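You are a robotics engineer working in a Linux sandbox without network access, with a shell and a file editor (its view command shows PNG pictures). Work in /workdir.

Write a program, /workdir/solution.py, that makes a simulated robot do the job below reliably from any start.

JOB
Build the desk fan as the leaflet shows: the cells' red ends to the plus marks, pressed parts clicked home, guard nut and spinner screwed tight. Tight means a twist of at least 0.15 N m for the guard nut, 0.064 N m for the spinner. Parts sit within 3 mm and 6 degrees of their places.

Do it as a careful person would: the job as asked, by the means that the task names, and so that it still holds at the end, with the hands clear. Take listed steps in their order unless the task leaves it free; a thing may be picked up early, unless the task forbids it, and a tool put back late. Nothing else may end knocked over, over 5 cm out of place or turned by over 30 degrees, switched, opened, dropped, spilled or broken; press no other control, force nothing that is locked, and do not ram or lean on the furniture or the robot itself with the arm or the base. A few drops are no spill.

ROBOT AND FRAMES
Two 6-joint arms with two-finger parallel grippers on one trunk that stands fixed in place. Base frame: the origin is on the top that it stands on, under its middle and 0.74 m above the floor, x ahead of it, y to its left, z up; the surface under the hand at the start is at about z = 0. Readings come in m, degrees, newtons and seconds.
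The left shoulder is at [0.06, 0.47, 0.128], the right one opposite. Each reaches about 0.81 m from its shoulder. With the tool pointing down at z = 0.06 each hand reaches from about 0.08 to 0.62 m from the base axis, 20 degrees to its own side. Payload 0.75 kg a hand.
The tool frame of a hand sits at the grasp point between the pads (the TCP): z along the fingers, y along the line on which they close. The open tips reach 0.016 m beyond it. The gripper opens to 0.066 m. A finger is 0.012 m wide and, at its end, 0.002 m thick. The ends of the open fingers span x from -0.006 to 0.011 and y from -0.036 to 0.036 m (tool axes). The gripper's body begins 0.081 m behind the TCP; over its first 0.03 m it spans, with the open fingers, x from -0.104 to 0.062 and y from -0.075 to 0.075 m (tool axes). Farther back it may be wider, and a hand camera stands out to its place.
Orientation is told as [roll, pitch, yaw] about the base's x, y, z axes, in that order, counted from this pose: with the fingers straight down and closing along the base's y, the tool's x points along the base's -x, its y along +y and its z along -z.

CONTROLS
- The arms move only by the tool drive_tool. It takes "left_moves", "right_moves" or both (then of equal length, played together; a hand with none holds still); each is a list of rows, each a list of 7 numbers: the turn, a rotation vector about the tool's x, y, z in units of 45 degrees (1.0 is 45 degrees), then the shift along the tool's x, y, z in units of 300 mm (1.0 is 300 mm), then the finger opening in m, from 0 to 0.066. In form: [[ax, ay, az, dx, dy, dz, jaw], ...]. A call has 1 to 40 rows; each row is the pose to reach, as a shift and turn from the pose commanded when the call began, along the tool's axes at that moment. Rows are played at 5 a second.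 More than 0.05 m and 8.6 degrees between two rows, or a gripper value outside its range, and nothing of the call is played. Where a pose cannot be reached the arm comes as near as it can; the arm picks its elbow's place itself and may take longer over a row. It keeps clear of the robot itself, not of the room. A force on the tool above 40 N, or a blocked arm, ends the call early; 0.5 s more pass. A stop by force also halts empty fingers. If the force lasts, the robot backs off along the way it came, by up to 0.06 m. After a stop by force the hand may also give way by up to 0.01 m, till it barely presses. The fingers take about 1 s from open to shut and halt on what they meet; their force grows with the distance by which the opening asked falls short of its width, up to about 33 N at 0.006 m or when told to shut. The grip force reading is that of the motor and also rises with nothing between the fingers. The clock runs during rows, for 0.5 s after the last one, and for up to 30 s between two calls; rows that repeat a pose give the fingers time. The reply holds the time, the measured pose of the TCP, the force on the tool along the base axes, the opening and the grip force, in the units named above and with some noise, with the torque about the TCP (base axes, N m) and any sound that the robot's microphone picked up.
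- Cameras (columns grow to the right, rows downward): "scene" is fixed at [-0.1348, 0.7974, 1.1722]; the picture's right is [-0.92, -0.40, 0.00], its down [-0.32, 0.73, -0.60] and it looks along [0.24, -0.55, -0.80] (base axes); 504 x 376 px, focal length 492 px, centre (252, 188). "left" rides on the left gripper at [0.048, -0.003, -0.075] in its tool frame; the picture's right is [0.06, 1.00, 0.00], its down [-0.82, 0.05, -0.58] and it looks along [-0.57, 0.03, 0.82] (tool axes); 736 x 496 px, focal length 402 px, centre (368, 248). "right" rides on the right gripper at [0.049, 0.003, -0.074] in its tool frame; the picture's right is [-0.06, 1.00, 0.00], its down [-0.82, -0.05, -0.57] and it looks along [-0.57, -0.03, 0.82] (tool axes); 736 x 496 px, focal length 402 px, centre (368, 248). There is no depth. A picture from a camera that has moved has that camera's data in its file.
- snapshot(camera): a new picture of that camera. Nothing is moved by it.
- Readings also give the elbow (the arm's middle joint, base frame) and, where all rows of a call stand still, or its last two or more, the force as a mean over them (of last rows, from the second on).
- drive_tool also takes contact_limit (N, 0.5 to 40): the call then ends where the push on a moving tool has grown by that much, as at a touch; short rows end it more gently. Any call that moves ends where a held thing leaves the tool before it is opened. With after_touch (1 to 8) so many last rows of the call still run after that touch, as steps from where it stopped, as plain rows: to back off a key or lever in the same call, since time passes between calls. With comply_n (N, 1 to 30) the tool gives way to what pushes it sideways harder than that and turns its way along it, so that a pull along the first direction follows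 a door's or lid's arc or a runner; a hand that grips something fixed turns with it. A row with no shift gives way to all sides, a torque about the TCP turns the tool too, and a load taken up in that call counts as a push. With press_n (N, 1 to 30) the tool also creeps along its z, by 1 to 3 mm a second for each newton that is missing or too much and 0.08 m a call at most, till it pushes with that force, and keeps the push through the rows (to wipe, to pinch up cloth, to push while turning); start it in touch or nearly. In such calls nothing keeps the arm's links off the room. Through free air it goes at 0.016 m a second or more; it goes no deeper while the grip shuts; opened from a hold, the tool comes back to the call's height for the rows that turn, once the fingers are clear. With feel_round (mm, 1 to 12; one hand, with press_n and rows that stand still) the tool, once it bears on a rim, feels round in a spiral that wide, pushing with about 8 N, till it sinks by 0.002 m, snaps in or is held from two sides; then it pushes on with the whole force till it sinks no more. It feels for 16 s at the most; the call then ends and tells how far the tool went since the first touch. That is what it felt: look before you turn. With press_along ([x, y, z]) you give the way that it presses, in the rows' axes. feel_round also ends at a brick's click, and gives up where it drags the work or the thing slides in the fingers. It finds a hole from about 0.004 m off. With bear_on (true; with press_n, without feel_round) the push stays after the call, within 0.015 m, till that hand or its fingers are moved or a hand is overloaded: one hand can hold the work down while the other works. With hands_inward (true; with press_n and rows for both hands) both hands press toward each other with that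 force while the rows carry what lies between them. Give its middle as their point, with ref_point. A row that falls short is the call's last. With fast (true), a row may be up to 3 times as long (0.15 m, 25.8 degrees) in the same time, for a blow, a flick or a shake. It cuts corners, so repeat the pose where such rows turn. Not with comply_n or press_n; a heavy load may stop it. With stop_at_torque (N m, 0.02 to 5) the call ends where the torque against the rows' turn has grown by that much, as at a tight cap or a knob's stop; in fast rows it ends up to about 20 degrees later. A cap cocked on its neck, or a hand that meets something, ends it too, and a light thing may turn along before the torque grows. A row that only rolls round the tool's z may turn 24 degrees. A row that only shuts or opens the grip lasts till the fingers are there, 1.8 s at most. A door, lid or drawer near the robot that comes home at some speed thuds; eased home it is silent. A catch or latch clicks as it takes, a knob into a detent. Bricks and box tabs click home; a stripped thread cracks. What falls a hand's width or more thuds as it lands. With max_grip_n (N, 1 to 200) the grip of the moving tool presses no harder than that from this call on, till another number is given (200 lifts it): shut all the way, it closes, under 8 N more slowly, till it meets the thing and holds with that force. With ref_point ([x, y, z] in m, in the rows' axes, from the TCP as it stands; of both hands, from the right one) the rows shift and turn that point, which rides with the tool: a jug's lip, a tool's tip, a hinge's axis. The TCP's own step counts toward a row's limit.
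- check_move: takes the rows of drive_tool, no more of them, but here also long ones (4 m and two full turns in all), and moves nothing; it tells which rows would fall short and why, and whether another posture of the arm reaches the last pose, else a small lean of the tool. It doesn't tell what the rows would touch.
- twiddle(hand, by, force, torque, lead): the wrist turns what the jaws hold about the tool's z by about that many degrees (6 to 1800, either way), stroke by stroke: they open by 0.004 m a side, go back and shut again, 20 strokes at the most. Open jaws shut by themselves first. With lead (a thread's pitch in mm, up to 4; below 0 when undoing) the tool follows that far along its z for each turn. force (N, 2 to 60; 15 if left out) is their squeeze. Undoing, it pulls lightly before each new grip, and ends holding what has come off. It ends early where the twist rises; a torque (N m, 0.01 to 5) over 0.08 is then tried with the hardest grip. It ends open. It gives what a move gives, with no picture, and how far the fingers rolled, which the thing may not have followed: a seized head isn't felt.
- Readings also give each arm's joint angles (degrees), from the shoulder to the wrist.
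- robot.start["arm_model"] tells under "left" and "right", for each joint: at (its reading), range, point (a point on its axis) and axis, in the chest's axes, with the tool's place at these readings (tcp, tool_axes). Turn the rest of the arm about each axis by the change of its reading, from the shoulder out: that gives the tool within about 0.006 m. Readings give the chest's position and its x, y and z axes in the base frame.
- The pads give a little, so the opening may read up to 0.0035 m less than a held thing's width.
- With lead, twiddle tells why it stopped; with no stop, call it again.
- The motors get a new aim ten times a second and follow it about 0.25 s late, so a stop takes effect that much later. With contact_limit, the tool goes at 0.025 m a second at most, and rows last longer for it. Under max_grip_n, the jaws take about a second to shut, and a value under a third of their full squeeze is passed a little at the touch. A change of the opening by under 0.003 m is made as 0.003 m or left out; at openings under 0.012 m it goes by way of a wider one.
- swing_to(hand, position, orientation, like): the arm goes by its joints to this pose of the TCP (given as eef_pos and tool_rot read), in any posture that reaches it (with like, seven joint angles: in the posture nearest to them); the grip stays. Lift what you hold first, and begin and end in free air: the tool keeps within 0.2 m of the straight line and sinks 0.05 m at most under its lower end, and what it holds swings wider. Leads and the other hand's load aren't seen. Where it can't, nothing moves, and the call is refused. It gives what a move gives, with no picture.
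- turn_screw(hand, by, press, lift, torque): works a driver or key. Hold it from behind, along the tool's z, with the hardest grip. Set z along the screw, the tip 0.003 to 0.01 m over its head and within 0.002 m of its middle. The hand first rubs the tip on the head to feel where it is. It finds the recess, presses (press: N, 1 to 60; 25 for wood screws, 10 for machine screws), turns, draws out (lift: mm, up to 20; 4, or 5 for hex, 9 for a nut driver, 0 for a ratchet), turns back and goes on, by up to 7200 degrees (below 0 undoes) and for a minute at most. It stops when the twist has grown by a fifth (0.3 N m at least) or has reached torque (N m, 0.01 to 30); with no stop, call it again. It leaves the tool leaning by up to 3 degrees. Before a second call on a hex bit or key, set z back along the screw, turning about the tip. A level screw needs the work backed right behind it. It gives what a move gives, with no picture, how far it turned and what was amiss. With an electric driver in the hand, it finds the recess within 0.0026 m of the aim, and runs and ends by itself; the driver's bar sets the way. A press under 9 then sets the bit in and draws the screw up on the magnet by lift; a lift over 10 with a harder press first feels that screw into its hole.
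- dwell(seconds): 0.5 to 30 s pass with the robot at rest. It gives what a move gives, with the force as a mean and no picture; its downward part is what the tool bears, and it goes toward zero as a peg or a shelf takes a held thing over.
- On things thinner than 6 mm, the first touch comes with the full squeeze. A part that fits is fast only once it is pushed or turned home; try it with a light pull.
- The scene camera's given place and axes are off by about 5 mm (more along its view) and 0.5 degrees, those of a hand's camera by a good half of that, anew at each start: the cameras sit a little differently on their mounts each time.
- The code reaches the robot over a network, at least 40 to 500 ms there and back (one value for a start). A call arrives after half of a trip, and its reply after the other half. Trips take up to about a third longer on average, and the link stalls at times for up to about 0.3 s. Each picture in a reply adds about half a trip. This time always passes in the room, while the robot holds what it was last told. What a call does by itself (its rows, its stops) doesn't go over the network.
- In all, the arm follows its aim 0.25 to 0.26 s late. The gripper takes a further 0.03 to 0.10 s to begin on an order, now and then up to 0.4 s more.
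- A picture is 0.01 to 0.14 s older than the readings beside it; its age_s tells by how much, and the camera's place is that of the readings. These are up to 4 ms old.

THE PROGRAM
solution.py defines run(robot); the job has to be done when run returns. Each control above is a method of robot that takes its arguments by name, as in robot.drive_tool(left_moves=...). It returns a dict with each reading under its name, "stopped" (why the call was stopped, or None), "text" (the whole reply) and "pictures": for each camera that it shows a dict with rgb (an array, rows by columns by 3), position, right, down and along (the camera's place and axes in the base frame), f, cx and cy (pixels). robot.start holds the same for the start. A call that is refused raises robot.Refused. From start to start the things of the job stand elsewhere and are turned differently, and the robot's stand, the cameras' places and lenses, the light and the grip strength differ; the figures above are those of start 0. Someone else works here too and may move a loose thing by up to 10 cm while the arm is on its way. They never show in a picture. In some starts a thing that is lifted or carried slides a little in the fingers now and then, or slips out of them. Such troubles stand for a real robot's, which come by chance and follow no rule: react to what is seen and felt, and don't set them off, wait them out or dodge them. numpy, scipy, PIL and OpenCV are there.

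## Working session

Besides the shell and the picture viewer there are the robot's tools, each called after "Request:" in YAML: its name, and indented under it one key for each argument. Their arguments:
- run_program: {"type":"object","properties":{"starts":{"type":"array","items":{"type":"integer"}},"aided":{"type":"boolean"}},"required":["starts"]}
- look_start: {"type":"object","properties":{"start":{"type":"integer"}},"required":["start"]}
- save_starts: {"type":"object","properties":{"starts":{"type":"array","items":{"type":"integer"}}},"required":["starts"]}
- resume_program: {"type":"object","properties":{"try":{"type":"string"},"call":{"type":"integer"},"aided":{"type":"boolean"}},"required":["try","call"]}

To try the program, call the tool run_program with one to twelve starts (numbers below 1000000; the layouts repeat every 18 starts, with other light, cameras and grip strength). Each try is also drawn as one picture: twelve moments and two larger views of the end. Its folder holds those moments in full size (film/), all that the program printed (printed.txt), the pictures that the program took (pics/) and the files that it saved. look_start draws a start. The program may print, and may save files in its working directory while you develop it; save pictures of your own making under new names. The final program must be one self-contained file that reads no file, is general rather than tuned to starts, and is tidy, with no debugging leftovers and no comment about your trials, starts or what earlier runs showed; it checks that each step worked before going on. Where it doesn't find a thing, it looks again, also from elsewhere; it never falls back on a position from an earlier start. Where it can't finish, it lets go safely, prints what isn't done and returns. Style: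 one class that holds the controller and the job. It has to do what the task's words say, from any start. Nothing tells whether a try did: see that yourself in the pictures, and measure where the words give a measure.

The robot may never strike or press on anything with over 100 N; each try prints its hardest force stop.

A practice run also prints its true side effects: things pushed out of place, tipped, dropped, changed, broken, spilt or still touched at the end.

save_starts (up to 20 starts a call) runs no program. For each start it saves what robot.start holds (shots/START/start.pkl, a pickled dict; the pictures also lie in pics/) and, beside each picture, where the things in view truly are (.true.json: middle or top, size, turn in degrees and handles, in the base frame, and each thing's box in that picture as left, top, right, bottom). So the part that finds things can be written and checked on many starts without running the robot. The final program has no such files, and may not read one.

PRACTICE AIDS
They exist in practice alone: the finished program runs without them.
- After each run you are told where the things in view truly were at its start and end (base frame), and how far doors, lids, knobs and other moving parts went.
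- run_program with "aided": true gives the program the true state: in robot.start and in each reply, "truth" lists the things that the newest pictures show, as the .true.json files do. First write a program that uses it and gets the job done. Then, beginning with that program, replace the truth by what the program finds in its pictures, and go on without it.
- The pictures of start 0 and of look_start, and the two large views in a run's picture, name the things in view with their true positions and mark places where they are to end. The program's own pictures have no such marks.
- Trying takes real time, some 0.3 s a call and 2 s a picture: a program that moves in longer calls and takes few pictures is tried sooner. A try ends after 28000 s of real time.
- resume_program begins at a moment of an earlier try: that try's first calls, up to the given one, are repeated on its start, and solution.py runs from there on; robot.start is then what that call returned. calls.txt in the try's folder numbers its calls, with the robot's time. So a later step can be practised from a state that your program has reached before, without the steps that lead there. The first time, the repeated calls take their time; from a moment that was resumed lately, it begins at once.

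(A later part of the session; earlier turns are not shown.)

```bash
cd /workdir; cat src/40_vision.py src/45_search.py
```

```text
# ---------------------------------------------------------------- pictures
# A view is a picture with its lens and the pose of its camera (x right, y down, z along).
# A body is a shape with a pose; `free` says whether a fit may move it.

def body(piece, t, free=True, seen=True, grow=-0.15):
    return SimpleNamespace(shape=piece, pose=t, free=free, seen=seen, grow=grow)


def make_view(picture, balance=(1, 1, 1)):
    """The view in a picture, its colours multiplied by the white balance. Blown highlights stay white."""
    axes = np.column_stack([picture["right"], picture["down"], picture["along"]])
    camera = pose(Rotation.from_matrix(axes).as_matrix(), 1000 * np.asarray(picture["position"]))
    raw = cv2.GaussianBlur(np.asarray(picture["rgb"], np.float32), (0, 0), 0.6)
    image = raw * np.float32(balance)
    image = np.minimum(image + ramp(raw, 235, 252) * (image.max(2, keepdims=True) - image), 255)
    return SimpleNamespace(image=image, focal=picture["f"], pose=camera, read=camera.copy(), free=True, mask=None,
                           centre=np.array([picture["cx"], picture["cy"]]) - 0.5, responses={}, classes=None)


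def colour_scores(rgb):
    """How well each colour class, along a new last axis, suits the pixels: 0 to 1."""
    r, g, b = (np.log(rgb[..., k] + 12.0) for k in range(3))
    top = rgb.max(-1)
    green = np.minimum(g - r, 1.6 * (g - b) + 0.04)
    spread = np.maximum(np.maximum(r, g), b) - np.minimum(np.minimum(r, g), b)
    plain = ramp(spread, 0.42, 0.25) * ramp(green, 0.22, 0.10)
    return np.stack([np.ones_like(top),
                     plain * ramp(top, 35, 60),
                     np.maximum(plain * ramp(top, 170, 120), ramp(top, 70, 45) * ramp(green, 0.5, 0.25)),
                     ramp(b - g, 0.15, 0.3) * ramp(b - r, 0.25, 0.45),
                     ramp(r - g, 0.4, 0.65) * ramp(g - b, 0.4, 0.25),
                     ramp(b - r, 0.2, 0.4) * ramp(np.abs(b - g - 0.03), 0.22, 0.12),
                     np.maximum(ramp(r - g, 0.12, 0.3), ramp(rgb[..., 0], 235, 250)) * ramp(g - b, 0.2, 0.4),
                     ramp(green, 0.10, 0.22)], -1)


def project(view, points):
    local = carry(inverse(view.pose), points)
    return view.focal * local[..., :2] / np.maximum(local[..., 2:], 1.0) + view.centre


def cast(view, pixels, z=0.0):
    """Where the rays through the pixels meet the level z."""
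    pixels = np.asarray(pixels, float)
    rays = np.concatenate([(pixels - view.centre) / view.focal, np.ones_like(pixels[..., :1])], -1)
    rays = rays @ view.pose[:3, :3].T
    return view.pose[:3, 3] + rays * ((z - view.pose[2, 3]) / np.minimum(rays[..., 2:], -0.05))


def visible_edges(view, item, others, most=500, border=3):
    """The body's edge samples that the view should show, with where they lie in the picture."""
    to_camera = inverse(view.pose) @ item.pose
    eye = inverse(to_camera)[:3, 3]
    rows = np.vstack([item.shape.edges, limb_samples(item.shape.limbs, eye)])
    sight = unit(eye - rows[:, :3])
    facing = np.c_[(rows[:, 6:9] * sight).sum(1), (rows[:, 9:12] * sight).sum(1)]
    contour = (facing[:, 0] > 0) != (facing[:, 1] > 0)
    local = carry(to_camera, rows[:, :3])
    pixels = view.focal * local[:, :2] / np.maximum(local[:, 2:], 1.0) + view.centre
    size = np.array(view.image.shape[1::-1])
    keep = contour | ((facing.min(1) > 0.08) & (rows[:, 12] > 0))
    keep &= (local[:, 2] > 15) & (pixels > border).all(1) & (pixels < size - 1 - border).all(1)
    keep &= np.abs((rows[:, 3:6] * sight).sum(1)) < 0.96
    index = np.flatnonzero(keep)
    if view.mask is not None and border >= 0:
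        index = index[view.mask[pixels[index, 1].astype(int), pixels[index, 0].astype(int)] == 0]
    if len(index) > 2 * most:
        index = index[np.linspace(0, len(index) - 1, 2 * most).astype(int)]
    index = index[~hidden(item.shape, rows[index, :3] + 0.3 * sight[index], eye)]
    for other in others:
        if other is not item and len(index):
            to_other = inverse(other.pose) @ item.pose
            points = carry(to_other, rows[index, :3] + 0.3 * sight[index])
            index = index[~hidden(other.shape, points, carry(to_other, eye), other.grow)]
    if len(index) > most:
        index = index[np.linspace(0, len(index) - 1, most).astype(int)]
    rows, local = rows[index], local[index]
    across = np.cross(local, rows[:, 3:6] @ to_camera[:3, :3].T)
    outward = ((rows[:, 6:9] + rows[:, 9:12]) @ to_camera[:3, :3].T * across).sum(1)
    normals = unit(across[:, :2]) * np.where(outward < 0, -1, 1)[:, None]
    return SimpleNamespace(points=rows[:, :3], pixels=pixels[index], normals=normals, contour=contour[index],
                           colours=rows[:, 13].astype(int), index=index)


def edge_candidates(view, samples, reach, best=4):
    """For each sample the steps in colour near it: their offsets along its normal and their worth."""
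    step = 0.5 if reach <= 6 else 1.0
    side = int(round(2 / step))
    offsets = np.arange(-reach - 3, reach + 3.01, step)
    tangents = samples.normals[:, ::-1] * (1, -1)
    grid = (samples.pixels[:, None] + offsets[:, None] * samples.normals[:, None]).astype(np.float32)
    strip = sum(cv2.remap(view.image, grid + (k * tangents[:, None]).astype(np.float32), None, cv2.INTER_LINEAR,
                          borderMode=cv2.BORDER_REPLICATE) for k in (-2, -1, 0, 1, 2)) / 5
    gap = int(round(1 / step))
    before, after = np.roll(strip, gap, 1), np.roll(strip, -gap, 1)
    slope = np.linalg.norm(after - before, axis=2)
    strength = slope / np.sqrt((before + after).mean(2) / 200 + 0.25)
    left, right = np.roll(slope, 1, 1), np.roll(slope, -1, 1)
    peak = (slope > left) & (slope >= right) & (np.abs(offsets) <= reach)
    fine = offsets + step * 0.5 * (left - right) / np.minimum(left + right - 2 * slope, -1e-6)
    suits = np.take_along_axis(colour_scores(strip), samples.colours[:, None, None], 2)[..., 0]
    inside, outside = np.roll(suits, side, 1), np.roll(suits, -side, 1)
    plain = (samples.colours == ANY)[:, None]
    fitting = np.where(samples.contour[:, None] & ~plain, inside * (1 - 0.5 * outside), 0.6 * inside * outside)
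    worth = peak * fitting * ramp(strength, 4, 10) * (0.3 + 0.7 * ramp(strength, 8, 45))
    order = np.argsort(-worth, axis=1)[:, :best]
    return np.take_along_axis(np.where(peak, fine, 0), order, 1), np.take_along_axis(worth, order, 1)


def measure(view, item, others, reach, most=500):
    samples = visible_edges(view, item, others, most)
    if len(samples.points) < 4:
        return None
    offsets, samples.worth = edge_candidates(view, samples, reach)
    samples.targets = (samples.pixels * samples.normals).sum(1)[:, None] + offsets
    samples.view, samples.body = view, item
    return samples


def misfit(samples, blur):
    """Each sample's distance in pixels to the edge it most likely belongs to, and its weight."""
    pixels = project(samples.view, carry(samples.body.pose, samples.points))
    gaps = samples.targets - (pixels * samples.normals).sum(1)[:, None]
    likely = samples.worth * np.exp(-0.5 * (gaps / blur) ** 2)
    sharp = likely ** 2
    return (sharp * gaps).sum(1) / (sharp.sum(1) + 1e-12), likely.max(1) / (likely.max(1) + 0.25)


def sensitivities(samples):
    """How the samples move in the picture with small twists of their body and of the camera."""
    view = samples.view
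    to_camera = inverse(view.pose) @ samples.body.pose
    local = carry(to_camera, samples.points)
    depth = local[:, 2:]
    pull = view.focal / depth * np.c_[samples.normals, -(samples.normals * local[:, :2]).sum(1) / depth[:, 0]]
    own = pull @ to_camera[:3, :3]
    return (np.c_[own, np.radians(np.cross(samples.points, own))],
            -np.c_[pull, np.radians(np.cross(local, pull))])


def tie(first, second, expected, sigmas, about=None):
    """A belief that `second`, seen from `first` (None: the base), has the expected pose.

    The six sigmas hold in the frame `about`, which is given in the axes of `second`."""
    return SimpleNamespace(first=first, second=second, expected=expected, sigmas=np.asarray(sigmas, float),
                           about=np.eye(4) if about is None else about)


def fit(pairs, ties, others=(), reaches=(12, 6, 3), most=500):
    """Moves the free views and bodies until the edges of each (view, body) pair match the picture.

    Each pair's quality, the share of its samples that lie on an edge, comes back in a list."""
    nodes = [n for pair in pairs for n in pair] + [n for t in ties for n in (t.first, t.second) if n is not None]
    free = list({id(n): n for n in nodes if n.free}.values())
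    slot = {id(n): slice(6 * k, 6 * k + 6) for k, n in enumerate(free)}
    others = list({id(b): b for b in [b for _, b in pairs] + list(others)}.values())
    found = []
    for reach in reaches:
        found = [measure(view, item, others, reach, most) for view, item in pairs]
        for blur in np.maximum(reach * np.array([0.7, 0.55, 0.4, 0.3, 0.24, 0.2]), 0.6):
            matrix, vector = 1e-4 * np.eye(6 * len(free)), np.zeros(6 * len(free))
            terms = []
            for samples in filter(None, found):
                gaps, weights = misfit(samples, blur)
                scale = np.sqrt(weights) / (1.0 + 1.5 * blur)
                terms.append((gaps, scale, zip((samples.body, samples.view), sensitivities(samples))))
            for t in ties:
                between = (t.second.pose if t.first is None else inverse(t.first.pose) @ t.second.pose) @ t.about
                slopes = ((t.second, adjoint(inverse(t.about))), (t.first, -adjoint(inverse(between))))
                terms.append((-twist_of(inverse(t.expected @ t.about) @ between), 1 / t.sigmas, slopes))
            for gaps, scale, slopes in terms:
                rows = np.zeros((len(gaps), len(vector)))
                for node, slope in slopes:
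                    if id(node) in slot:
                        rows[:, slot[id(node)]] += slope * scale[:, None]
                matrix += rows.T @ rows
                vector += rows.T @ (gaps * scale)
            change = np.linalg.solve(matrix, vector)
            for node in free:
                node.pose = node.pose @ from_twist(change[slot[id(node)]])
    for node in free:
        node.doubt = np.linalg.inv(matrix)[slot[id(node)], slot[id(node)]]
    return [quality(samples) for samples in found]


def quality(samples):
    if samples is None:
        return SimpleNamespace(share=0.0, outline=0.0, count=0, samples=None)
    weights = misfit(samples, 1.0)[1] > 0.3
    return SimpleNamespace(share=weights.mean(), count=len(weights), samples=samples,
                           outline=(weights & samples.contour).sum() / max(samples.contour.sum(), 1))


def edge_responses(view, colour, scale):
    """A coarse map, for each of 16 directions, of where that colour ends toward that direction."""
    if (colour, scale) not in view.responses:
        small = cv2.resize(view.image, None, fx=1 / scale, fy=1 / scale, interpolation=cv2.INTER_AREA)
        level = colour_scores(small)[..., colour].astype(np.float32)
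        if colour == PALE:
            level = level * (0.4 + 0.6 * small.mean(2) / 200)
        slopes = [cv2.Sobel(level, cv2.CV_32F, *order) / 4 for order in ((1, 0), (0, 1))]
        size, heading = np.hypot(*slopes), np.arctan2(-slopes[1], -slopes[0])
        size = ramp(size, 0.04, 0.35)
        if view.mask is not None:
            size = size * (cv2.resize(view.mask, small.shape[1::-1], interpolation=cv2.INTER_AREA) == 0)
        maps = [size * np.maximum(np.cos(heading - k * np.pi / 8), 0) ** 6 for k in range(16)]
        view.responses[colour, scale] = np.stack([
            cv2.GaussianBlur(cv2.dilate(m.astype(np.float32), np.ones((3, 3))), (0, 0), 0.8) for m in maps])
    return view.responses[colour, scale]


def best_shift(view, item, others, reach, scale=2, most=120):
    """The shift in pixels that lays the body's contours best on the picture, and how well."""
    samples = visible_edges(view, item, others, 4 * most)
    index = np.flatnonzero(samples.contour & (samples.colours != ANY))
    if len(index) < 12:
        return np.zeros(2), 0.0
    index = index[np.linspace(0, len(index) - 1, min(most, len(index))).astype(int)]
    span = int(np.ceil(reach / scale))
    total = np.zeros((2 * span + 1, 2 * span + 1), np.float32)
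    for k in index:
        heading = int(np.round(np.arctan2(*samples.normals[k, ::-1]) * 8 / np.pi)) % 16
        level = edge_responses(view, samples.colours[k], scale)[heading]
        x, y = ((samples.pixels[k] + 0.5) / scale).astype(int)
        x0, y0 = max(x - span, 0), max(y - span, 0)
        patch = level[y0:y + span + 1, x0:x + span + 1]
        total[y0 - y + span:, x0 - x + span:][:patch.shape[0], :patch.shape[1]] += patch
    row, column = np.unravel_index(total.argmax(), total.shape)
    return (np.array([column, row]) - span) * float(scale), float(total.max()) / len(index)


# ---------------------------------------------------------------- searching

WORK_AREA = np.array([(-50, -522), (690, 522)])
ON_MAT = (40, 40, 0.3, 0.1, 0.1, 30)


def classes_of(view):
    """Each pixel's colour class. What is neither mat nor coloured counts as pale."""
    if view.classes is None:
        scores = colour_scores(view.image)
        scores[..., [ANY, DARK]], scores[..., PALE] = 0, 0.45
        view.classes = scores.argmax(2).astype(np.uint8)
        mat = (view.classes == MAT) & (view.mask == 0)
        view.level = np.median(view.image[..., 1][mat]) if mat.any() else 100.0
    return view.classes


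def pixels_in_view(view, points):
    """The rows and columns of the points, and which of them the view shows."""
    columns, rows = np.round(project(view, points)).astype(int).T
    height, width = view.mask.shape
    shown = (rows >= 0) & (rows < height) & (columns >= 0) & (columns < width)
    shown &= (points - view.pose[:3, 3]) @ view.pose[:3, 2] > 15
    at = np.where(shown, rows, 0), np.where(shown, columns, 0)
    return at, shown & (view.mask[at] == 0)


def cover(view, things, margin=3):
    """The pixels that the things may hide."""
    mask = np.zeros(view.mask.shape, np.uint8)
    for thing in things:
        for bound in thing.kind.blocks:
            rim = rim_points([bound])
            points = carry(thing.pose, np.vstack([rim, rim + UP * bound[5]]))
            points = points[(points - view.pose[:3, 3]) @ view.pose[:3, 2] > 15]
            if len(points) > 2:
                corners = np.round(np.clip(project(view, points), -5000, 5000)).astype(np.int32)
                cv2.fillConvexPoly(mask, cv2.convexHull(corners), 1)
    return cv2.dilate(mask, np.ones((2 * margin + 1, 2 * margin + 1)))


def seeds(view, colour, known):
    """The middles of the patches of a colour that nothing known explains: (pixel, radius), the widest first."""
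    classes = classes_of(view)
    patches = classes == colour
    if colour == PALE:
        _, holes, stats, _ = cv2.connectedComponentsWithStats(np.uint8(~patches & (view.mask == 0)), connectivity=4)
        patches = patches | (stats[holes, cv2.CC_STAT_AREA] < 900 * (view.focal / view.pose[2, 3]) ** 2)
    patches = np.uint8(patches & (view.mask == 0) & (cover(view, known) == 0))
    depth = cv2.distanceTransform(np.pad(patches, 1), cv2.DIST_L2, 5)[1:-1, 1:-1]
    rows, columns = np.nonzero((depth > 3) & (depth == cv2.dilate(depth, np.ones((7, 7)))))
    found = []
    for k in np.argsort(-depth[rows, columns]):
        pixel = np.array([columns[k], rows[k]])
        if all(norm(pixel - other) > 1.2 * radius + 3 for other, radius in found):
            found.append((pixel, depth[rows[k], columns[k]]))
    return found


def mat_round(view, point, radius):
    """The share of a circle round the point on which the mat shows."""
    at, shown = pixels_in_view(view, point + rim_points(np.array([disc(radius, 0)]), radius / 6))
    return ((classes_of(view)[at] == MAT) & shown).sum() / max(shown.sum(), 8)


def shows_probes(view, sort, t):
    """Whether the telling places of a part at this pose have their colours."""
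    for point, colour in sort.probes:
        at, shown = pixels_in_view(view, carry(t, point + rim_points(np.array([disc(2, 0)]), 2)))
        seen, bright = classes_of(view)[at], view.image[at].max(1) / view.level
        right = {DARK: (seen == PALE) & (bright < 1.25), PALE: (seen == PALE) & (bright > 1.0)}.get(colour, seen == colour)
        if shown.all() and right.mean() < 0.25:
            return False
    return True


def free_standing(view, samples):
    """The share of the contour that has the mat, or something as dark, right beside it."""
    beside = (samples.pixels + 4 * samples.normals)[samples.contour]
    columns, rows = np.clip(np.round(beside).astype(int), 0, np.array(view.mask.shape[::-1]) - 1).T
    return np.mean((classes_of(view)[rows, columns] == MAT) | (view.image[rows, columns].max(1) < view.level))


def slide(view, item, others, reach):
    """Shifts a body over the mat, by so many pixels at most, to where it matches the picture best."""
    middle = carry(item.pose, item.shape.middle)
    pixels, worth = best_shift(view, item, others, reach)
    item.pose = shift(*cast(view, project(view, middle) + pixels, middle[2]) - middle) @ item.pose
    return worth


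def settle(view, sort, item, others):
    """Fits a part that stands on the mat. Its pose comes back as the camera's reading has it."""
    level = item.pose[2, 3]
    ties = [tie(None, item, upright(item.pose, level), ON_MAT), tie(None, view, view.read, view.sigmas)]
    found = fit([(view, item)], ties, others, (10, 6, 3) if view.sigmas[3:].max() < 1 else (16, 12, 8, 5, 3))[0]
    found.kind, found.pose = sort, upright(view.read @ inverse(view.pose) @ item.pose, level)
    found.good = (found.count > 25 and found.share > 0.5 and found.outline > 0.7
                  and shows_probes(view, sort, item.pose))
    found.score = found.good * (found.share + found.outline - 1.1)
    found.sighting = sighting(found.samples) if found.good and found.share > 0.6 and found.count > 60 else None
    view.pose = view.read.copy()
    return found


def try_kind(view, sort, point, scale, others):
    """The best fit of a kind of part near a point, or None. The view has `scale` pixels to a mm there."""
    starts = []
    for yaw in np.arange(0, sort.period or 1, 15):
        item = body(sort.shape, shift(*point[:2]) @ rot_z(yaw))
        starts.append((slide(view, item, others, scale * (8 + sort.radius - 0.8 * sort.core)), item))
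    starts.sort(key=lambda start: -start[0])
    least = max(0.3 if sort.period else 0.65, 0.7 * starts[0][0])
    fits = [settle(view, sort, item, others) for worth, item in starts[:4 if sort.period == 360 else 2] if worth > least]
    fits = [f for f in fits if f.good and shown_share(view, f) > 0.6 and free_standing(view, f.samples) > 0.4]
    return max(fits, key=lambda found: found.score, default=None)


def shown_share(view, thing):
    return pixels_in_view(view, carry(thing.pose, thing.kind.shape.edges[::5, :3]))[1].mean()


def mat_beside(view, t):
    """How much mat shows along the two sides of a cell: none if it lies in its cradle."""
    at, shown = pixels_in_view(view, carry(t, [(x, y, 4) for x in (-15, -5, 5, 15) for y in (-14, 14)]))
    return ((classes_of(view)[at] == MAT) & shown).sum() / max(shown.sum(), 1)


def hunt(view, names, known):
    """The parts of the named kinds that the view shows, beside those that are known."""
    finds = []
    for colour in {PALE if KIT[name].colour == DARK else KIT[name].colour for name in names}:
        for pixel, radius in seeds(view, colour, known):
            others = [body(thing.kind.shape, thing.pose, free=False, grow=1.5) for thing in known + finds]
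            if finds and cover(view, finds)[pixel[1], pixel[0]]:
                continue
            fits = []
            for name in names:
                sort = KIT[name]
                point = cast(view, pixel, min(sort.blocks[0, 5] / 2, 20))
                scale = view.focal / carry(inverse(view.pose), point)[2]
                if ((PALE if sort.colour == DARK else sort.colour) == colour and scale > 0.6
                        and 0.55 * sort.core - 1 < radius / scale < 1.4 * sort.core + 3
                        and (WORK_AREA[0] < point[:2]).all() and (point[:2] < WORK_AREA[1]).all()
                        and mat_round(view, point, 1.1 * sort.radius + 6) > 0.4):
                    fits.append(try_kind(view, sort, point, scale, others))
            if any(fits):
                finds.append(max(filter(None, fits), key=lambda found: found.score))
    return finds


# ---------------------------------------------------------------- the mat
# A grid notes where bare mat has been seen, and where something that is not a part has covered it.

CELL = 3.0
GRID = np.stack(np.meshgrid(np.arange(0, 720, CELL), np.arange(-561, 561, CELL), 0.0, indexing="ij"), -1)[:, :, 0]


def read_mat(view, known):
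    """The cells that the view shows bare, and those that it shows covered by something unknown."""
    at, shown = pixels_in_view(view, GRID.reshape(-1, 3))
    shown &= np.linalg.norm(GRID.reshape(-1, 3) - view.pose[:3, 3], axis=1) < 650
    shown &= cover(view, known, 5)[at] == 0
    mat = classes_of(view)[at] == MAT
    return (shown & mat).reshape(GRID.shape[:2]), (shown & ~mat).reshape(GRID.shape[:2])


def wedge(front, right, left):
    """The planes round the leaflet's stand, whose face leans back from its front edge."""
    return np.array([[-0.81, 0, 0.59, 0.81 * front], [0, 1, 0, -left], [0, -1, 0, right], [0, 0, 1, -270]])


def find_leaflet(covered):
    """The front, right and left bounds of the one large thing at the far side, or None."""
    middle = (GRID[..., 0] > 330) & (GRID[..., 0] < 680) & (np.abs(GRID[..., 1]) < 420)
    whole = cv2.morphologyEx(np.uint8(covered & middle), cv2.MORPH_CLOSE, np.ones((15, 15)))
    cells = GRID[cv2.morphologyEx(whole, cv2.MORPH_OPEN, np.ones((21, 21))) > 0]
    if len(cells) < 1500:
        return None
    cells = cells[cells[:, 0] < cells[:, 0].min() + 60]
    return cells[:, 0].min(), cells[:, 1].min(), cells[:, 1].max()


def find_fixtures(covered):
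    """The low things on the mat that are no parts."""
    count, labels, stats, _ = cv2.connectedComponentsWithStats(cv2.morphologyEx(np.uint8(covered), cv2.MORPH_OPEN, np.ones((5, 5))))
    fixtures = []
    for label in range(1, count):
        middle, size, angle = cv2.minAreaRect(GRID[labels == label][:, :2].astype(np.float32))
        if max(size) < 130:
            bounds = np.array([block(*(np.array(size) + CELL) / 2, 12)])
            sort = SimpleNamespace(blocks=bounds, rim=rim_points(bounds))
            fixtures.append(SimpleNamespace(kind=sort, pose=shift(*middle) @ rot_z(angle)))
    return fixtures
```

```bash
cd /workdir; cat src/50_arm.py; cat src/80_run.py; cat dev/devkit.py
```

```text
# ---------------------------------------------------------------- arms
# Joints: waist, shoulder, elbow, forearm roll, wrist pitch, wrist roll.

SHOULDERS = {"left": np.array([60.0, 470.0, 128.0]), "right": np.array([60.0, -470.0, 128.0])}
UPPER_ARM, FOREARM, WRIST, KINK = 305.85, 300.0, 199.8, 11.22
JOINT_ENDS = np.array([[-174, -103, 16, -174, 3, -174], [174, 69, 177, 174, 125, 174]])
JOINT_RANGE = np.array([[-170, -98, 26, -70, 18, -165], [170, 66, 170, 70, 122, 165]])
LEVEL_RANGE = np.array([[-170, -98, 26, -150, 30, -165], [170, 66, 170, 150, 115, 165]])
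STIFFNESS = np.array([43, 265, 227, 10.4, 37, 10.4])  # N m per radian
PLAY = np.array([0.14, 1.05, 0.39, 0.13, 0.25, 0.2])
SAG = np.array([0, -1.0, -0.3, 0, 0, 0])
STILL = np.array([0.015, 0.02, 0.03, 0.04, 0.04, 0.15])
LAZY = np.array([0, 0, 1.5, 0.5, 0, 0.4])
WIDEST = 66.0
FINGER_GREY = np.array([0.97, 1.0, 0.92])

# Balls (x, y, z, radius) that fill a shut finger and the rest of the hand, in the tool's frame.
FINGER_BALLS = np.array([(-1, 1, 16, 1.2), (7, 1, 16, 1.2), (-2.5, 3, 9, 2.5), (7.5, 3, 9, 2.5), (-4, 5.5, -1, 4.5),
                         (8, 5.5, -1, 4.5), (-7, 9, -14, 6.5), (9, 9, -14, 6.5), (-10, 13, -31, 9.5),
                         (10, 13, -31, 9.5), (-12, 15, -55, 15), (17, 15, -55, 15)])
HAND_BALLS = np.array([(0, -55, -103, 24), (0, -20, -103, 24), (0, 20, -103, 24), (0, 55, -103, 24), (42, 0, -92, 24),
                       (42, 0, -125, 26), (-45, 0, -115, 30), (-80, 0, -118, 30), (0, 0, -145, 45), (0, 0, -200, 45)])


def joint_frames(hand, q):
    """For each joint a frame on its axis, and last the tool's frame."""
    frames = [shift(*SHOULDERS[hand]) @ rot_z(q[0])]
    for link in (rot_y(q[1] + KINK), shift(z=UPPER_ARM) @ rot_y(q[2] - KINK), shift(z=FOREARM) @ rot_z(q[3]),
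                 rot_y(q[4]), rot_z(q[5]), shift(z=WRIST)):
        frames.append(frames[-1] @ link)
    return frames


def forward(hand, q):
    return joint_frames(hand, q)[-1]


def joint_twists(hand, q, frame):
    """How a frame that rides on the tool moves, in its own axes, per degree of each joint."""
    return np.column_stack([adjoint(inverse(frame) @ at)[:, 3 + axis]
                            for at, axis in zip(joint_frames(hand, q), (2, 1, 1, 2, 1, 2))])


def solve(hand, tool):
    """The joints that give the tool this pose; a pose beyond reach gets a straight arm."""
    wrist = carry(tool, (0, 0, -WRIST)) - SHOULDERS[hand]
    bend = np.arccos(np.clip((wrist @ wrist - UPPER_ARM ** 2 - FOREARM ** 2) / (2 * UPPER_ARM * FOREARM), -1, 1))
    lift = (np.arctan2(np.hypot(*wrist[:2]), wrist[2])
            - np.arctan2(FOREARM * np.sin(bend), UPPER_ARM + FOREARM * np.cos(bend)))
    rest = inverse(rot_z(bearing(wrist)) @ rot_y(np.degrees(lift + bend))) @ tool
    return np.r_[bearing(wrist), np.degrees(lift) - KINK, np.degrees(bend) + KINK, bearing(rest[:2, 2]),
                 tilt_of(rest), bearing((-rest[2, 0], rest[2, 1]))]


def from_base(arm, t):
    return norm(t[:2, 3] - SHOULDERS[arm.name][:2])


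def slack(arm, tool, limits=JOINT_RANGE):
    """By how many degrees the nearest joint stays within its range; below zero the pose is out of reach."""
    q = solve(arm.name, tool) - arm.offsets[:6]
    return min((q - limits[0]).min(), (limits[1] - q).min(), (from_base(arm, tool) - 100) / 4)


def aimed(arm, goal, q, movers):
    """The joints q, with the movers so changed that the finger tips, or the part that they hold, lie as at the goal.

    Two movers leave the height as it comes."""
    q, frame, count = q.copy(), arm.grip if arm.part else TIPS, len(movers)
    for _ in range(2):
        at = shift(*(forward(arm.name, q) @ frame)[:3, 3])
        q[movers] += np.linalg.solve(joint_twists(arm.name, q, at)[:count, movers], (goal @ frame - at)[:count, 3])
    return q


def straight(hand, start, end, count):
    """Joints along the tool's straight way from one pose to another."""
    turn = turn_of(inverse(start) @ end)
    return [solve(hand, pose((start @ spin(k * turn))[:3, :3], start[:3, 3] + k * (end[:3, 3] - start[:3, 3])))
            for k in np.linspace(0, 1, count + 1)]


def paced(hand, path, speed):
    """The path's points for one row after the other: about `speed` mm apart, and easing in and out."""
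    path = np.array(path)
    steps = np.abs(np.diff(path, axis=0))
    tools = [forward(hand, q) for q in path]
    moves = np.array([twist_of(inverse(a) @ b) for a, b in zip(tools, tools[1:])])
    cost = np.maximum(np.linalg.norm(moves[:, :3], axis=1) / speed,
                      np.maximum(np.linalg.norm(moves[:, 3:], axis=1), steps.max(1)) / 7.5)
    marks = np.r_[0, np.cumsum(cost + 1e-6)]
    count = int(np.ceil(marks[-1])) + (2 if marks[-1] > 2 else 0)
    rates = np.minimum(np.minimum(np.arange(1, count + 1), np.arange(count, 0, -1)) / 3, 1)
    return [np.array([np.interp(m, marks, joint) for joint in path.T]) for m in np.cumsum(rates) / rates.sum() * marks[-1]]


def hand_balls(gap):
    finger = FINGER_BALLS + (0, gap / 2, 0, 0)
    return np.vstack([finger, finger * (1, -1, 1, 1), HAND_BALLS])


def finger_corners(gap, side, z):
    """The corners of a finger's cross-section at a place along the tool."""
    middle, share = TIPS[0, 3], (TIPS[2, 3] - z) / 46
    return rectangle(middle - 5 - 16.1 * share, middle + 5 + 9.5 * share,
                     side * (gap / 2 + 4.5 * share), side * (gap / 2 + 1.8 + 19.8 * share), z)


def fingers_shape(gap):
    fingers = [solid(finger_corners(gap, s, TIPS[2, 3]) + finger_corners(gap, s, -29), DARK) for s in (1, -1)]
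    both = trimmed(shape(*fingers), lambda x, y, z: z > -19)
    both.edges[:, 12] = 0
    return both


def finger_mask(view, tool, gap):
    """The pixels that the fingers hide."""
    mask = np.zeros(view.image.shape[:2], np.uint8)
    for s in (1, -1):
        root = [c for z in (-43, -70) for c in rectangle(-26, 32, s * (gap / 2 + 5), s * (gap / 2 + 27), z)]
        for corners in (finger_corners(gap, s, TIPS[2, 3]) + finger_corners(gap, s, -43), finger_corners(gap, s, -32) + root):
            pixels = np.clip(project(view, carry(tool, corners)), -5000, 5000)
            cv2.fillConvexPoly(mask, cv2.convexHull(np.round(pixels).astype(np.int32)), 1)
    return cv2.dilate(mask, np.ones((9, 9)))


def white_balance(view, tool, gap):
    """The gains that take the camera's colour cast away, going by the grey of the fingers."""
    colour = np.median(view.image[cv2.erode(finger_mask(view, tool, gap), np.ones((41, 41))) > 0], axis=0)
    return FINGER_GREY * colour[1] / colour


# ---------------------------------------------------------------- calibration
# The joints read a little off and the cameras sit a little off. Both are constant, so they follow
# from sightings of things that stand still on the mat, and of the fingers.

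OFFSET_SIGMAS = np.r_[1.5, 1.0, 1.0, 3.5, 3.5, 3.5, 4, 4, 4, 0.35, 0.35, 0.35]
SIGHT_SIGMAS = np.array([0.35, 0.35, 0.35, 0.08, 0.08, 0.08])


def sighting(samples, noise=SIGHT_SIGMAS):
    """What the view tells of the body's pose as seen from the camera.

    Its `spot` is to stand for the body's place on the mat; it stays None for the fingers."""
    view, item = samples.view, samples.body
    gaps, weights = misfit(samples, 0.8)
    slopes = sensitivities(samples)[0] * np.sqrt(weights / 2.5)[:, None]
    known, pull = slopes.T @ slopes, slopes.T @ (gaps * np.sqrt(weights / 2.5))
    relative = inverse(view.pose) @ item.pose
    blur = noise + (0, 0, 0.3 * relative[2, 3] / np.ptp(samples.pixels, axis=0).max(), 0, 0, 0)
    spread = adjoint(inverse(relative)) * blur
    soften = np.linalg.inv(np.eye(6) + known @ spread @ spread.T)
    return SimpleNamespace(arm=view.arm, joints=view.joints, relative=relative, known=soften @ known, pull=soften @ pull,
                           spot=None)


def camera_of(arm, joints):
    return forward(arm.name, joints + arm.offsets[:6]) @ arm.mount @ from_twist(arm.offsets[6:])


def calibrate(arms, sightings):
    """Sets the arms' offsets and the spots' poses so that they explain the sightings."""
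    spots = list({id(s.spot): s.spot for s in sightings if s.spot is not None}.values())
    start = {id(node): 12 * k for k, node in enumerate(arms)}
    start.update({id(spot): 12 * len(arms) + 6 * k for k, spot in enumerate(spots)})
    size = 12 * len(arms) + 6 * len(spots)
    for tolerance in (3000, 300, 60, 20, 20):
        matrix, vector = np.zeros((size, size)), np.zeros(size)

        def add(index, slopes, known, pull):
            matrix[np.ix_(index, index)] += slopes.T @ known @ slopes
            vector[index] += slopes.T @ pull

        for arm in arms:
            add(start[id(arm)] + np.arange(12), np.eye(12), np.diag(OFFSET_SIGMAS ** -2), -arm.offsets / OFFSET_SIGMAS ** 2)
        for spot in spots:
            firm = np.array([100, 100, 0.3, 0.1, 0.1, 30]) ** -2.0
            upright = twist_of(inverse(spot.pose) @ shift(*spot.pose[:2, 3]) @ rot_z(yaw_of(spot.pose)))
            add(start[id(spot)] + np.arange(6), np.eye(6), np.diag(firm), firm * upright)
        for s in sightings:
            joints, camera = s.joints + s.arm.offsets[:6], camera_of(s.arm, s.joints)
            index = start[id(s.arm)] + np.arange(12)
            slopes = -np.c_[joint_twists(s.arm.name, joints, camera @ s.relative), adjoint(inverse(s.relative))]
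            if s.spot is None:
                where, slopes[:, :6] = forward(s.arm.name, joints), 0
            else:
                where, index, slopes = s.spot.pose, np.r_[index, start[id(s.spot)] + np.arange(6)], np.c_[slopes, np.eye(6)]
            miss = twist_of(inverse(camera @ s.relative) @ where)
            s.misfit = miss @ s.known @ miss
            trust = 1 / (1 + s.misfit / tolerance)
            add(index, slopes, trust * s.known, trust * (s.pull - s.known @ miss))
        doubt = np.linalg.inv(matrix)
        change = doubt @ vector
        for arm in arms:
            own = slice(start[id(arm)], start[id(arm)] + 12)
            arm.offsets, arm.doubt = arm.offsets + change[own], doubt[own, own]
        for spot in spots:
            spot.pose = spot.pose @ from_twist(change[start[id(spot)]:][:6])


def run(robot):
    FanBuilder(robot).build()
# ---- dev only
import pickle, time, sys, os, traceback
np.set_printoptions(suppress=True, linewidth=200, precision=1)
cv2.setNumThreads(1)
TRUE = {'weighted foot':'foot','long cell':'cell','battery lid':'lid','speed knob':'knob','yoke':'yoke','motor pod':'pod','back guard':'back guard','guard nut':'nut','three-blade propeller':'propeller','spinner':'spinner','front guard':'front guard','rim clip':'clip','centre cap':'cap'}
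OUT = open('dev.txt', 'a')
def tp(t): return shift(t['centre'][0]*1000, t['centre'][1]*1000, 0) @ rot_z(t['yaw'])
class Spy:
    def __init__(s, robot): s._r = robot; s.start = robot.start; s.Refused = robot.Refused; s.n = 0; s.shot = None; s.log = []
    def __getattr__(s, name):
        def f(**kw):
            s.n += 1
            try: r = getattr(s._r, name)(**kw)
            except s.Refused as e: print('   #%d %s REFUSED %s' % (s.n, name, str(e)[:200]), file=OUT, flush=True); raise
            if name == 'snapshot': s.shot = r
            else: s.log.append((s.n, name, kw, {k: v for k, v in r.items() if k not in ('pictures', 'truth', 'text')}))
            extra = {k: v for k, v in r.items() if v and not (k.startswith(('left_', 'right_', 'chest', 'stopped in')) or 'joints allow' in k or k in ('text', 'clock', 'pictures', 'truth', 'stops so far'))}
            if extra and name != 'snapshot' or 'heard' in extra: print('   #%d %s %s' % (s.n, name, str(extra)[:260]), file=OUT, flush=True)
            return r
        return f
class Dev(FanBuilder):
    met = 0
    def __init__(s, robot, resume=None):
        s.shots = 0; s.tag = ''; s.t0 = time.time(); s.detail = False
        if resume: s.robot = Spy(robot); s.restore('/workdir/runs/%s.pkl' % resume); s.call('dwell', seconds=0.5); s.robot.n = s.calls + 1
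        else: super().__init__(Spy(robot))
    def look(s, arm):
        v = super().look(arm); s.shots += 1; v.name = '%03d_%s_%s' % (s.shots, arm.name[0], s.tag); v.truth = s.robot.shot.get('truth')
        p = s.robot.shot['pictures'][arm.name]; v.raw = p['rgb']
        pickle.dump(dict(pic=p, arm={k: x for k, x in vars(arm).items() if k != 'part'}, held=arm.part and arm.part.name, joints=v.joints, gap=v.gap, truth=v.truth, n=s.robot.n,
                         parts=[(q.name, 'fitted' if any(q is f for f in s.fan) else 'loose', q.pose, q.seat, q.rise) for q in s.parts], fan=[q.name for q in s.fan], tools={a.name: s.tool(a) for a in s.arms}), open(v.name + '.pkl', 'wb'))
        return v
    def say(s, *a): print('[%d t%.0f r%.0f p%d]' % (s.robot.n, s.reply['clock'], time.time() - s.t0, s.shots), *[round(float(x), 2) if isinstance(x, float) else x for x in a], file=OUT, flush=True)
    def checkpoint(s, name):
        s.calls = s.robot.n; kinds = [p.kind for p in s.parts]
        for p in s.parts: p.kind = None
        pickle.dump({k: v for k, v in vars(s).items() if k not in ('robot', 'reply', 't0')}, open('cp_%s.pkl' % name, 'wb'))
        for p, k in zip(s.parts, kinds): p.kind = k
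        s.say('=====', name)
    def restore(s, path):
        vars(s).update(pickle.load(open(path, 'rb')))
        for p in s.parts: p.kind = KIT[p.name]
        for a in s.arms: a.balance = getattr(a, 'balance', np.ones(3))
    def persist(s, label, method, *a):
        s.tag = ''.join(map(str, a)).replace(' ', '') or method; s.checkpoint(s.tag); ok = super().persist(label, method, *a); s.truths(); return ok
    def recover(s, put_down): s.say('RECOVER after', s.why, put_down); return super().recover(put_down)
    def true_pose(s, part):
        c = [t for t in (s.robot.shot or {}).get('truth') or [] if TRUE.get(t['name']) == part.name]
        return min(c, key=lambda t: norm((tp(t) - part.pose)[:2, 3])) if c else None
    def truths(s):
        T = (s.robot.shot or {}).get('truth') or []; f = [t for t in T if t['name'] == 'weighted foot']
        if f and s.fan:
            F = inverse(tp(f[0])); s.say('  truth foot', f[0]['centre'][:2], f[0]['yaw'], [(TRUE[t['name']], *carry(F, 1000 * np.array(t['centre'])).round().astype(int).tolist(), round(wrap(t['yaw'] - f[0]['yaw']))) for t in T if TRUE.get(t['name']) in [p.name for p in s.fan[-2:]] and t is not f[0] and norm(carry(F, 1000 * np.array(t['centre']))[:2]) < 100])
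    def survey(s):
        super().survey(); s.say('walls', [int(w[0, 3]) for w in s.walls], 'fixtures', [np.r_[f.pose[:2, 3], 2 * f.kind.blocks[0, 2:4]].astype(int).tolist() for f in s.fixtures])
    def choose_site(s):
        t = super().choose_site(); s.say('site', (t @ on_axis(0))[:2, 3], yaw_of(t), [p.name for p in s.parts if p.name != 'foot' and s.hinders(p, t)]); return t
    def recalibrate(s, views=()):
        super().recalibrate(views)
        if not views: s.say('calib', *[a.offsets for a in s.arms], max(x.misfit for x in s.sightings))
    def take_stock(s, views, names):
        n = len(s.parts); super().take_stock(views, names)
        if s.site is not None: s.say('stock', names, [(p.name, p.pose[:3, 3].round()) for p in s.parts[n:]])
    def choose(s, part, goals):
        p = super().choose(part, goals)
        s.say('choose', part.name, part.pose[:3, 3], *(['NONE'] if p is None else [p.arm.name, 'lean %.0f gap %.0f score %.1f' % (180 - tilt_of(p.grasp), p.gap, p.score), 'q', solve(p.arm.name, part.pose @ p.grasp).round()]), *['met', s.met] * bool(s.met)); s.met = 0; return p
    def sight(s, view, thing, reach=0):
        f = super().sight(view, thing, reach)
        if s.site is not None and hasattr(thing, 'name'): s.say('  sight', thing.name, '%.2f %.2f %d' % (f.share, f.outline, f.count), '' if f.good else 'BAD', twist_of(inverse(thing.pose) @ f.pose)[[0, 1, 5]])
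        return f
    def measure_grip(s, view, again=True):
        g = view.arm.grip; f = super().measure_grip(view, again)
        s.say('  held %.2f %d' % (f.share, f.count), twist_of(inverse(TIPS) @ view.arm.grip @ inverse(g) @ TIPS), 'gap', view.gap); return f
    def sight_fan(s, view, doubtful=None):
        global fit
        old = s.fan[0].pose; keep = fit; got = []
        def spy(*a, **k): got.append(keep(*a, **k)); return got[-1]
        fit = spy
        try: r = super().sight_fan(view, doubtful)
        finally: fit = keep
        names = [p.name for p in s.fan] + ['?']
        s.say('  fan', '' if r else 'NOMATCH', ' '.join('%s %.2f/%d' % (n[:5], f.share, f.count) for n, f in zip(names, got[0]) if f.count > 15), twist_of(inverse(old) @ s.fan[0].pose)[[0, 1, 2, 5]],
              *(['miss', doubtful.name, twist_of(inverse(raised(s.place_of(doubtful), doubtful.rise)) @ doubtful.pose), 'rise', float(doubtful.rise)] if doubtful is not None else []))
        return r
    def offs(s, arm):
        if arm.part and arm.part.seat is not None:
            return (s.tool(arm) @ arm.grip - s.place_of(arm.part))[:3, 3]
    def sink(s, arm, goal, **k):
        n = s.robot.n; super().sink(arm, goal, **k)
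        if s.robot.n - n > 9: s.say('  sink', s.robot.n - n, (s.tool(arm) - goal)[:3, 3])
    def creep(s, arm, goal, free=True):
        r = super().creep(arm, goal, free)
        if not free and s.offs(arm) is not None: s.trail = getattr(s, 'trail', []) + ['%.1f(%.1f)' % (s.offs(arm)[2], norm(s.offs(arm)[:2]))]
        return r
    def push(s, arm, force, over=None):
        r = super().push(arm, force, over)
        if over is not None:
            s.say('  push', arm.name[0], force, (s.tool(arm) - over)[:3, 3], 'F', np.round(s.reply[arm.name + '_ft_force']), ' '.join(getattr(s, 'trail', []))); s.trail = []
        return r
    def twist(s, arm):
        m = super().twist(arm); key = s.robot.n
        if getattr(s, 'twisted', None) != key: s.twisted = key; s.twists = getattr(s, 'twists', []) + ['%.0f:%.2f' % (s.read_joints(arm)[5], m)]
        return m
    def stroke(s, arm, part, friction):
        z = s.tool(arm)[:3, 3]; r = super().stroke(arm, part, friction); s.say('  stroke', r, float(friction), ' '.join(s.twists), s.tool(arm)[:3, 3] - z); s.twists = []; return r
    def press(s, part): s.say('press', part.name, s.clicks_due()); super().press(part); s.say('pressed', s.clicks_due())
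    def pinch(s, part): s.say('pinch', s.clicks_due()); s.detail = True; super().pinch(part); s.detail = False; s.say('pinched', s.clicks_due())
    def trim(s, arm, goal, movers=(0, 4), free=True):
        m = s.miss(arm, goal); super().trim(arm, goal, movers, free)
        if s.detail: s.say('  trim', m, s.miss(arm, goal), 'q', s.joints(arm).round(), 'sag', arm.sag)
        if not free: s.trail = getattr(s, 'trail', []) + ['t(%.1f)' % norm(s.miss(arm, goal)[:2])]
    def set_jaw(s, arm, width):
        t = s.tool(arm); super().set_jaw(arm, width)
        if s.detail: s.say('  jaw', float(s.gap(arm)), 'moved', (s.tool(arm) - t)[:3, 3], 'F', np.round(s.reply[arm.name + '_ft_force']), s.reply[arm.name + '_finger_force'])
    def meets_itself(s, arm, tool):
        r = super().meets_itself(arm, tool)
        if r: s.met = getattr(s, 'met', 0) + 1
        return r
_init = Setback.__init__
def _note(e, *a): _init(e, *a); Dev.why = a[0]; print('   SETBACK', a[0], file=OUT, flush=True)
Setback.__init__ = _note; Dev.why = ''
def run(robot):
    s = Dev(robot, RESUME)
    try: s.build()
    except Exception: traceback.print_exc(file=OUT); OUT.flush(); raise
    finally: s.say('END', s.steps[:1], 'cpu', time.process_time()); pickle.dump(s.robot.log, open('log.pkl', 'wb'))
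```

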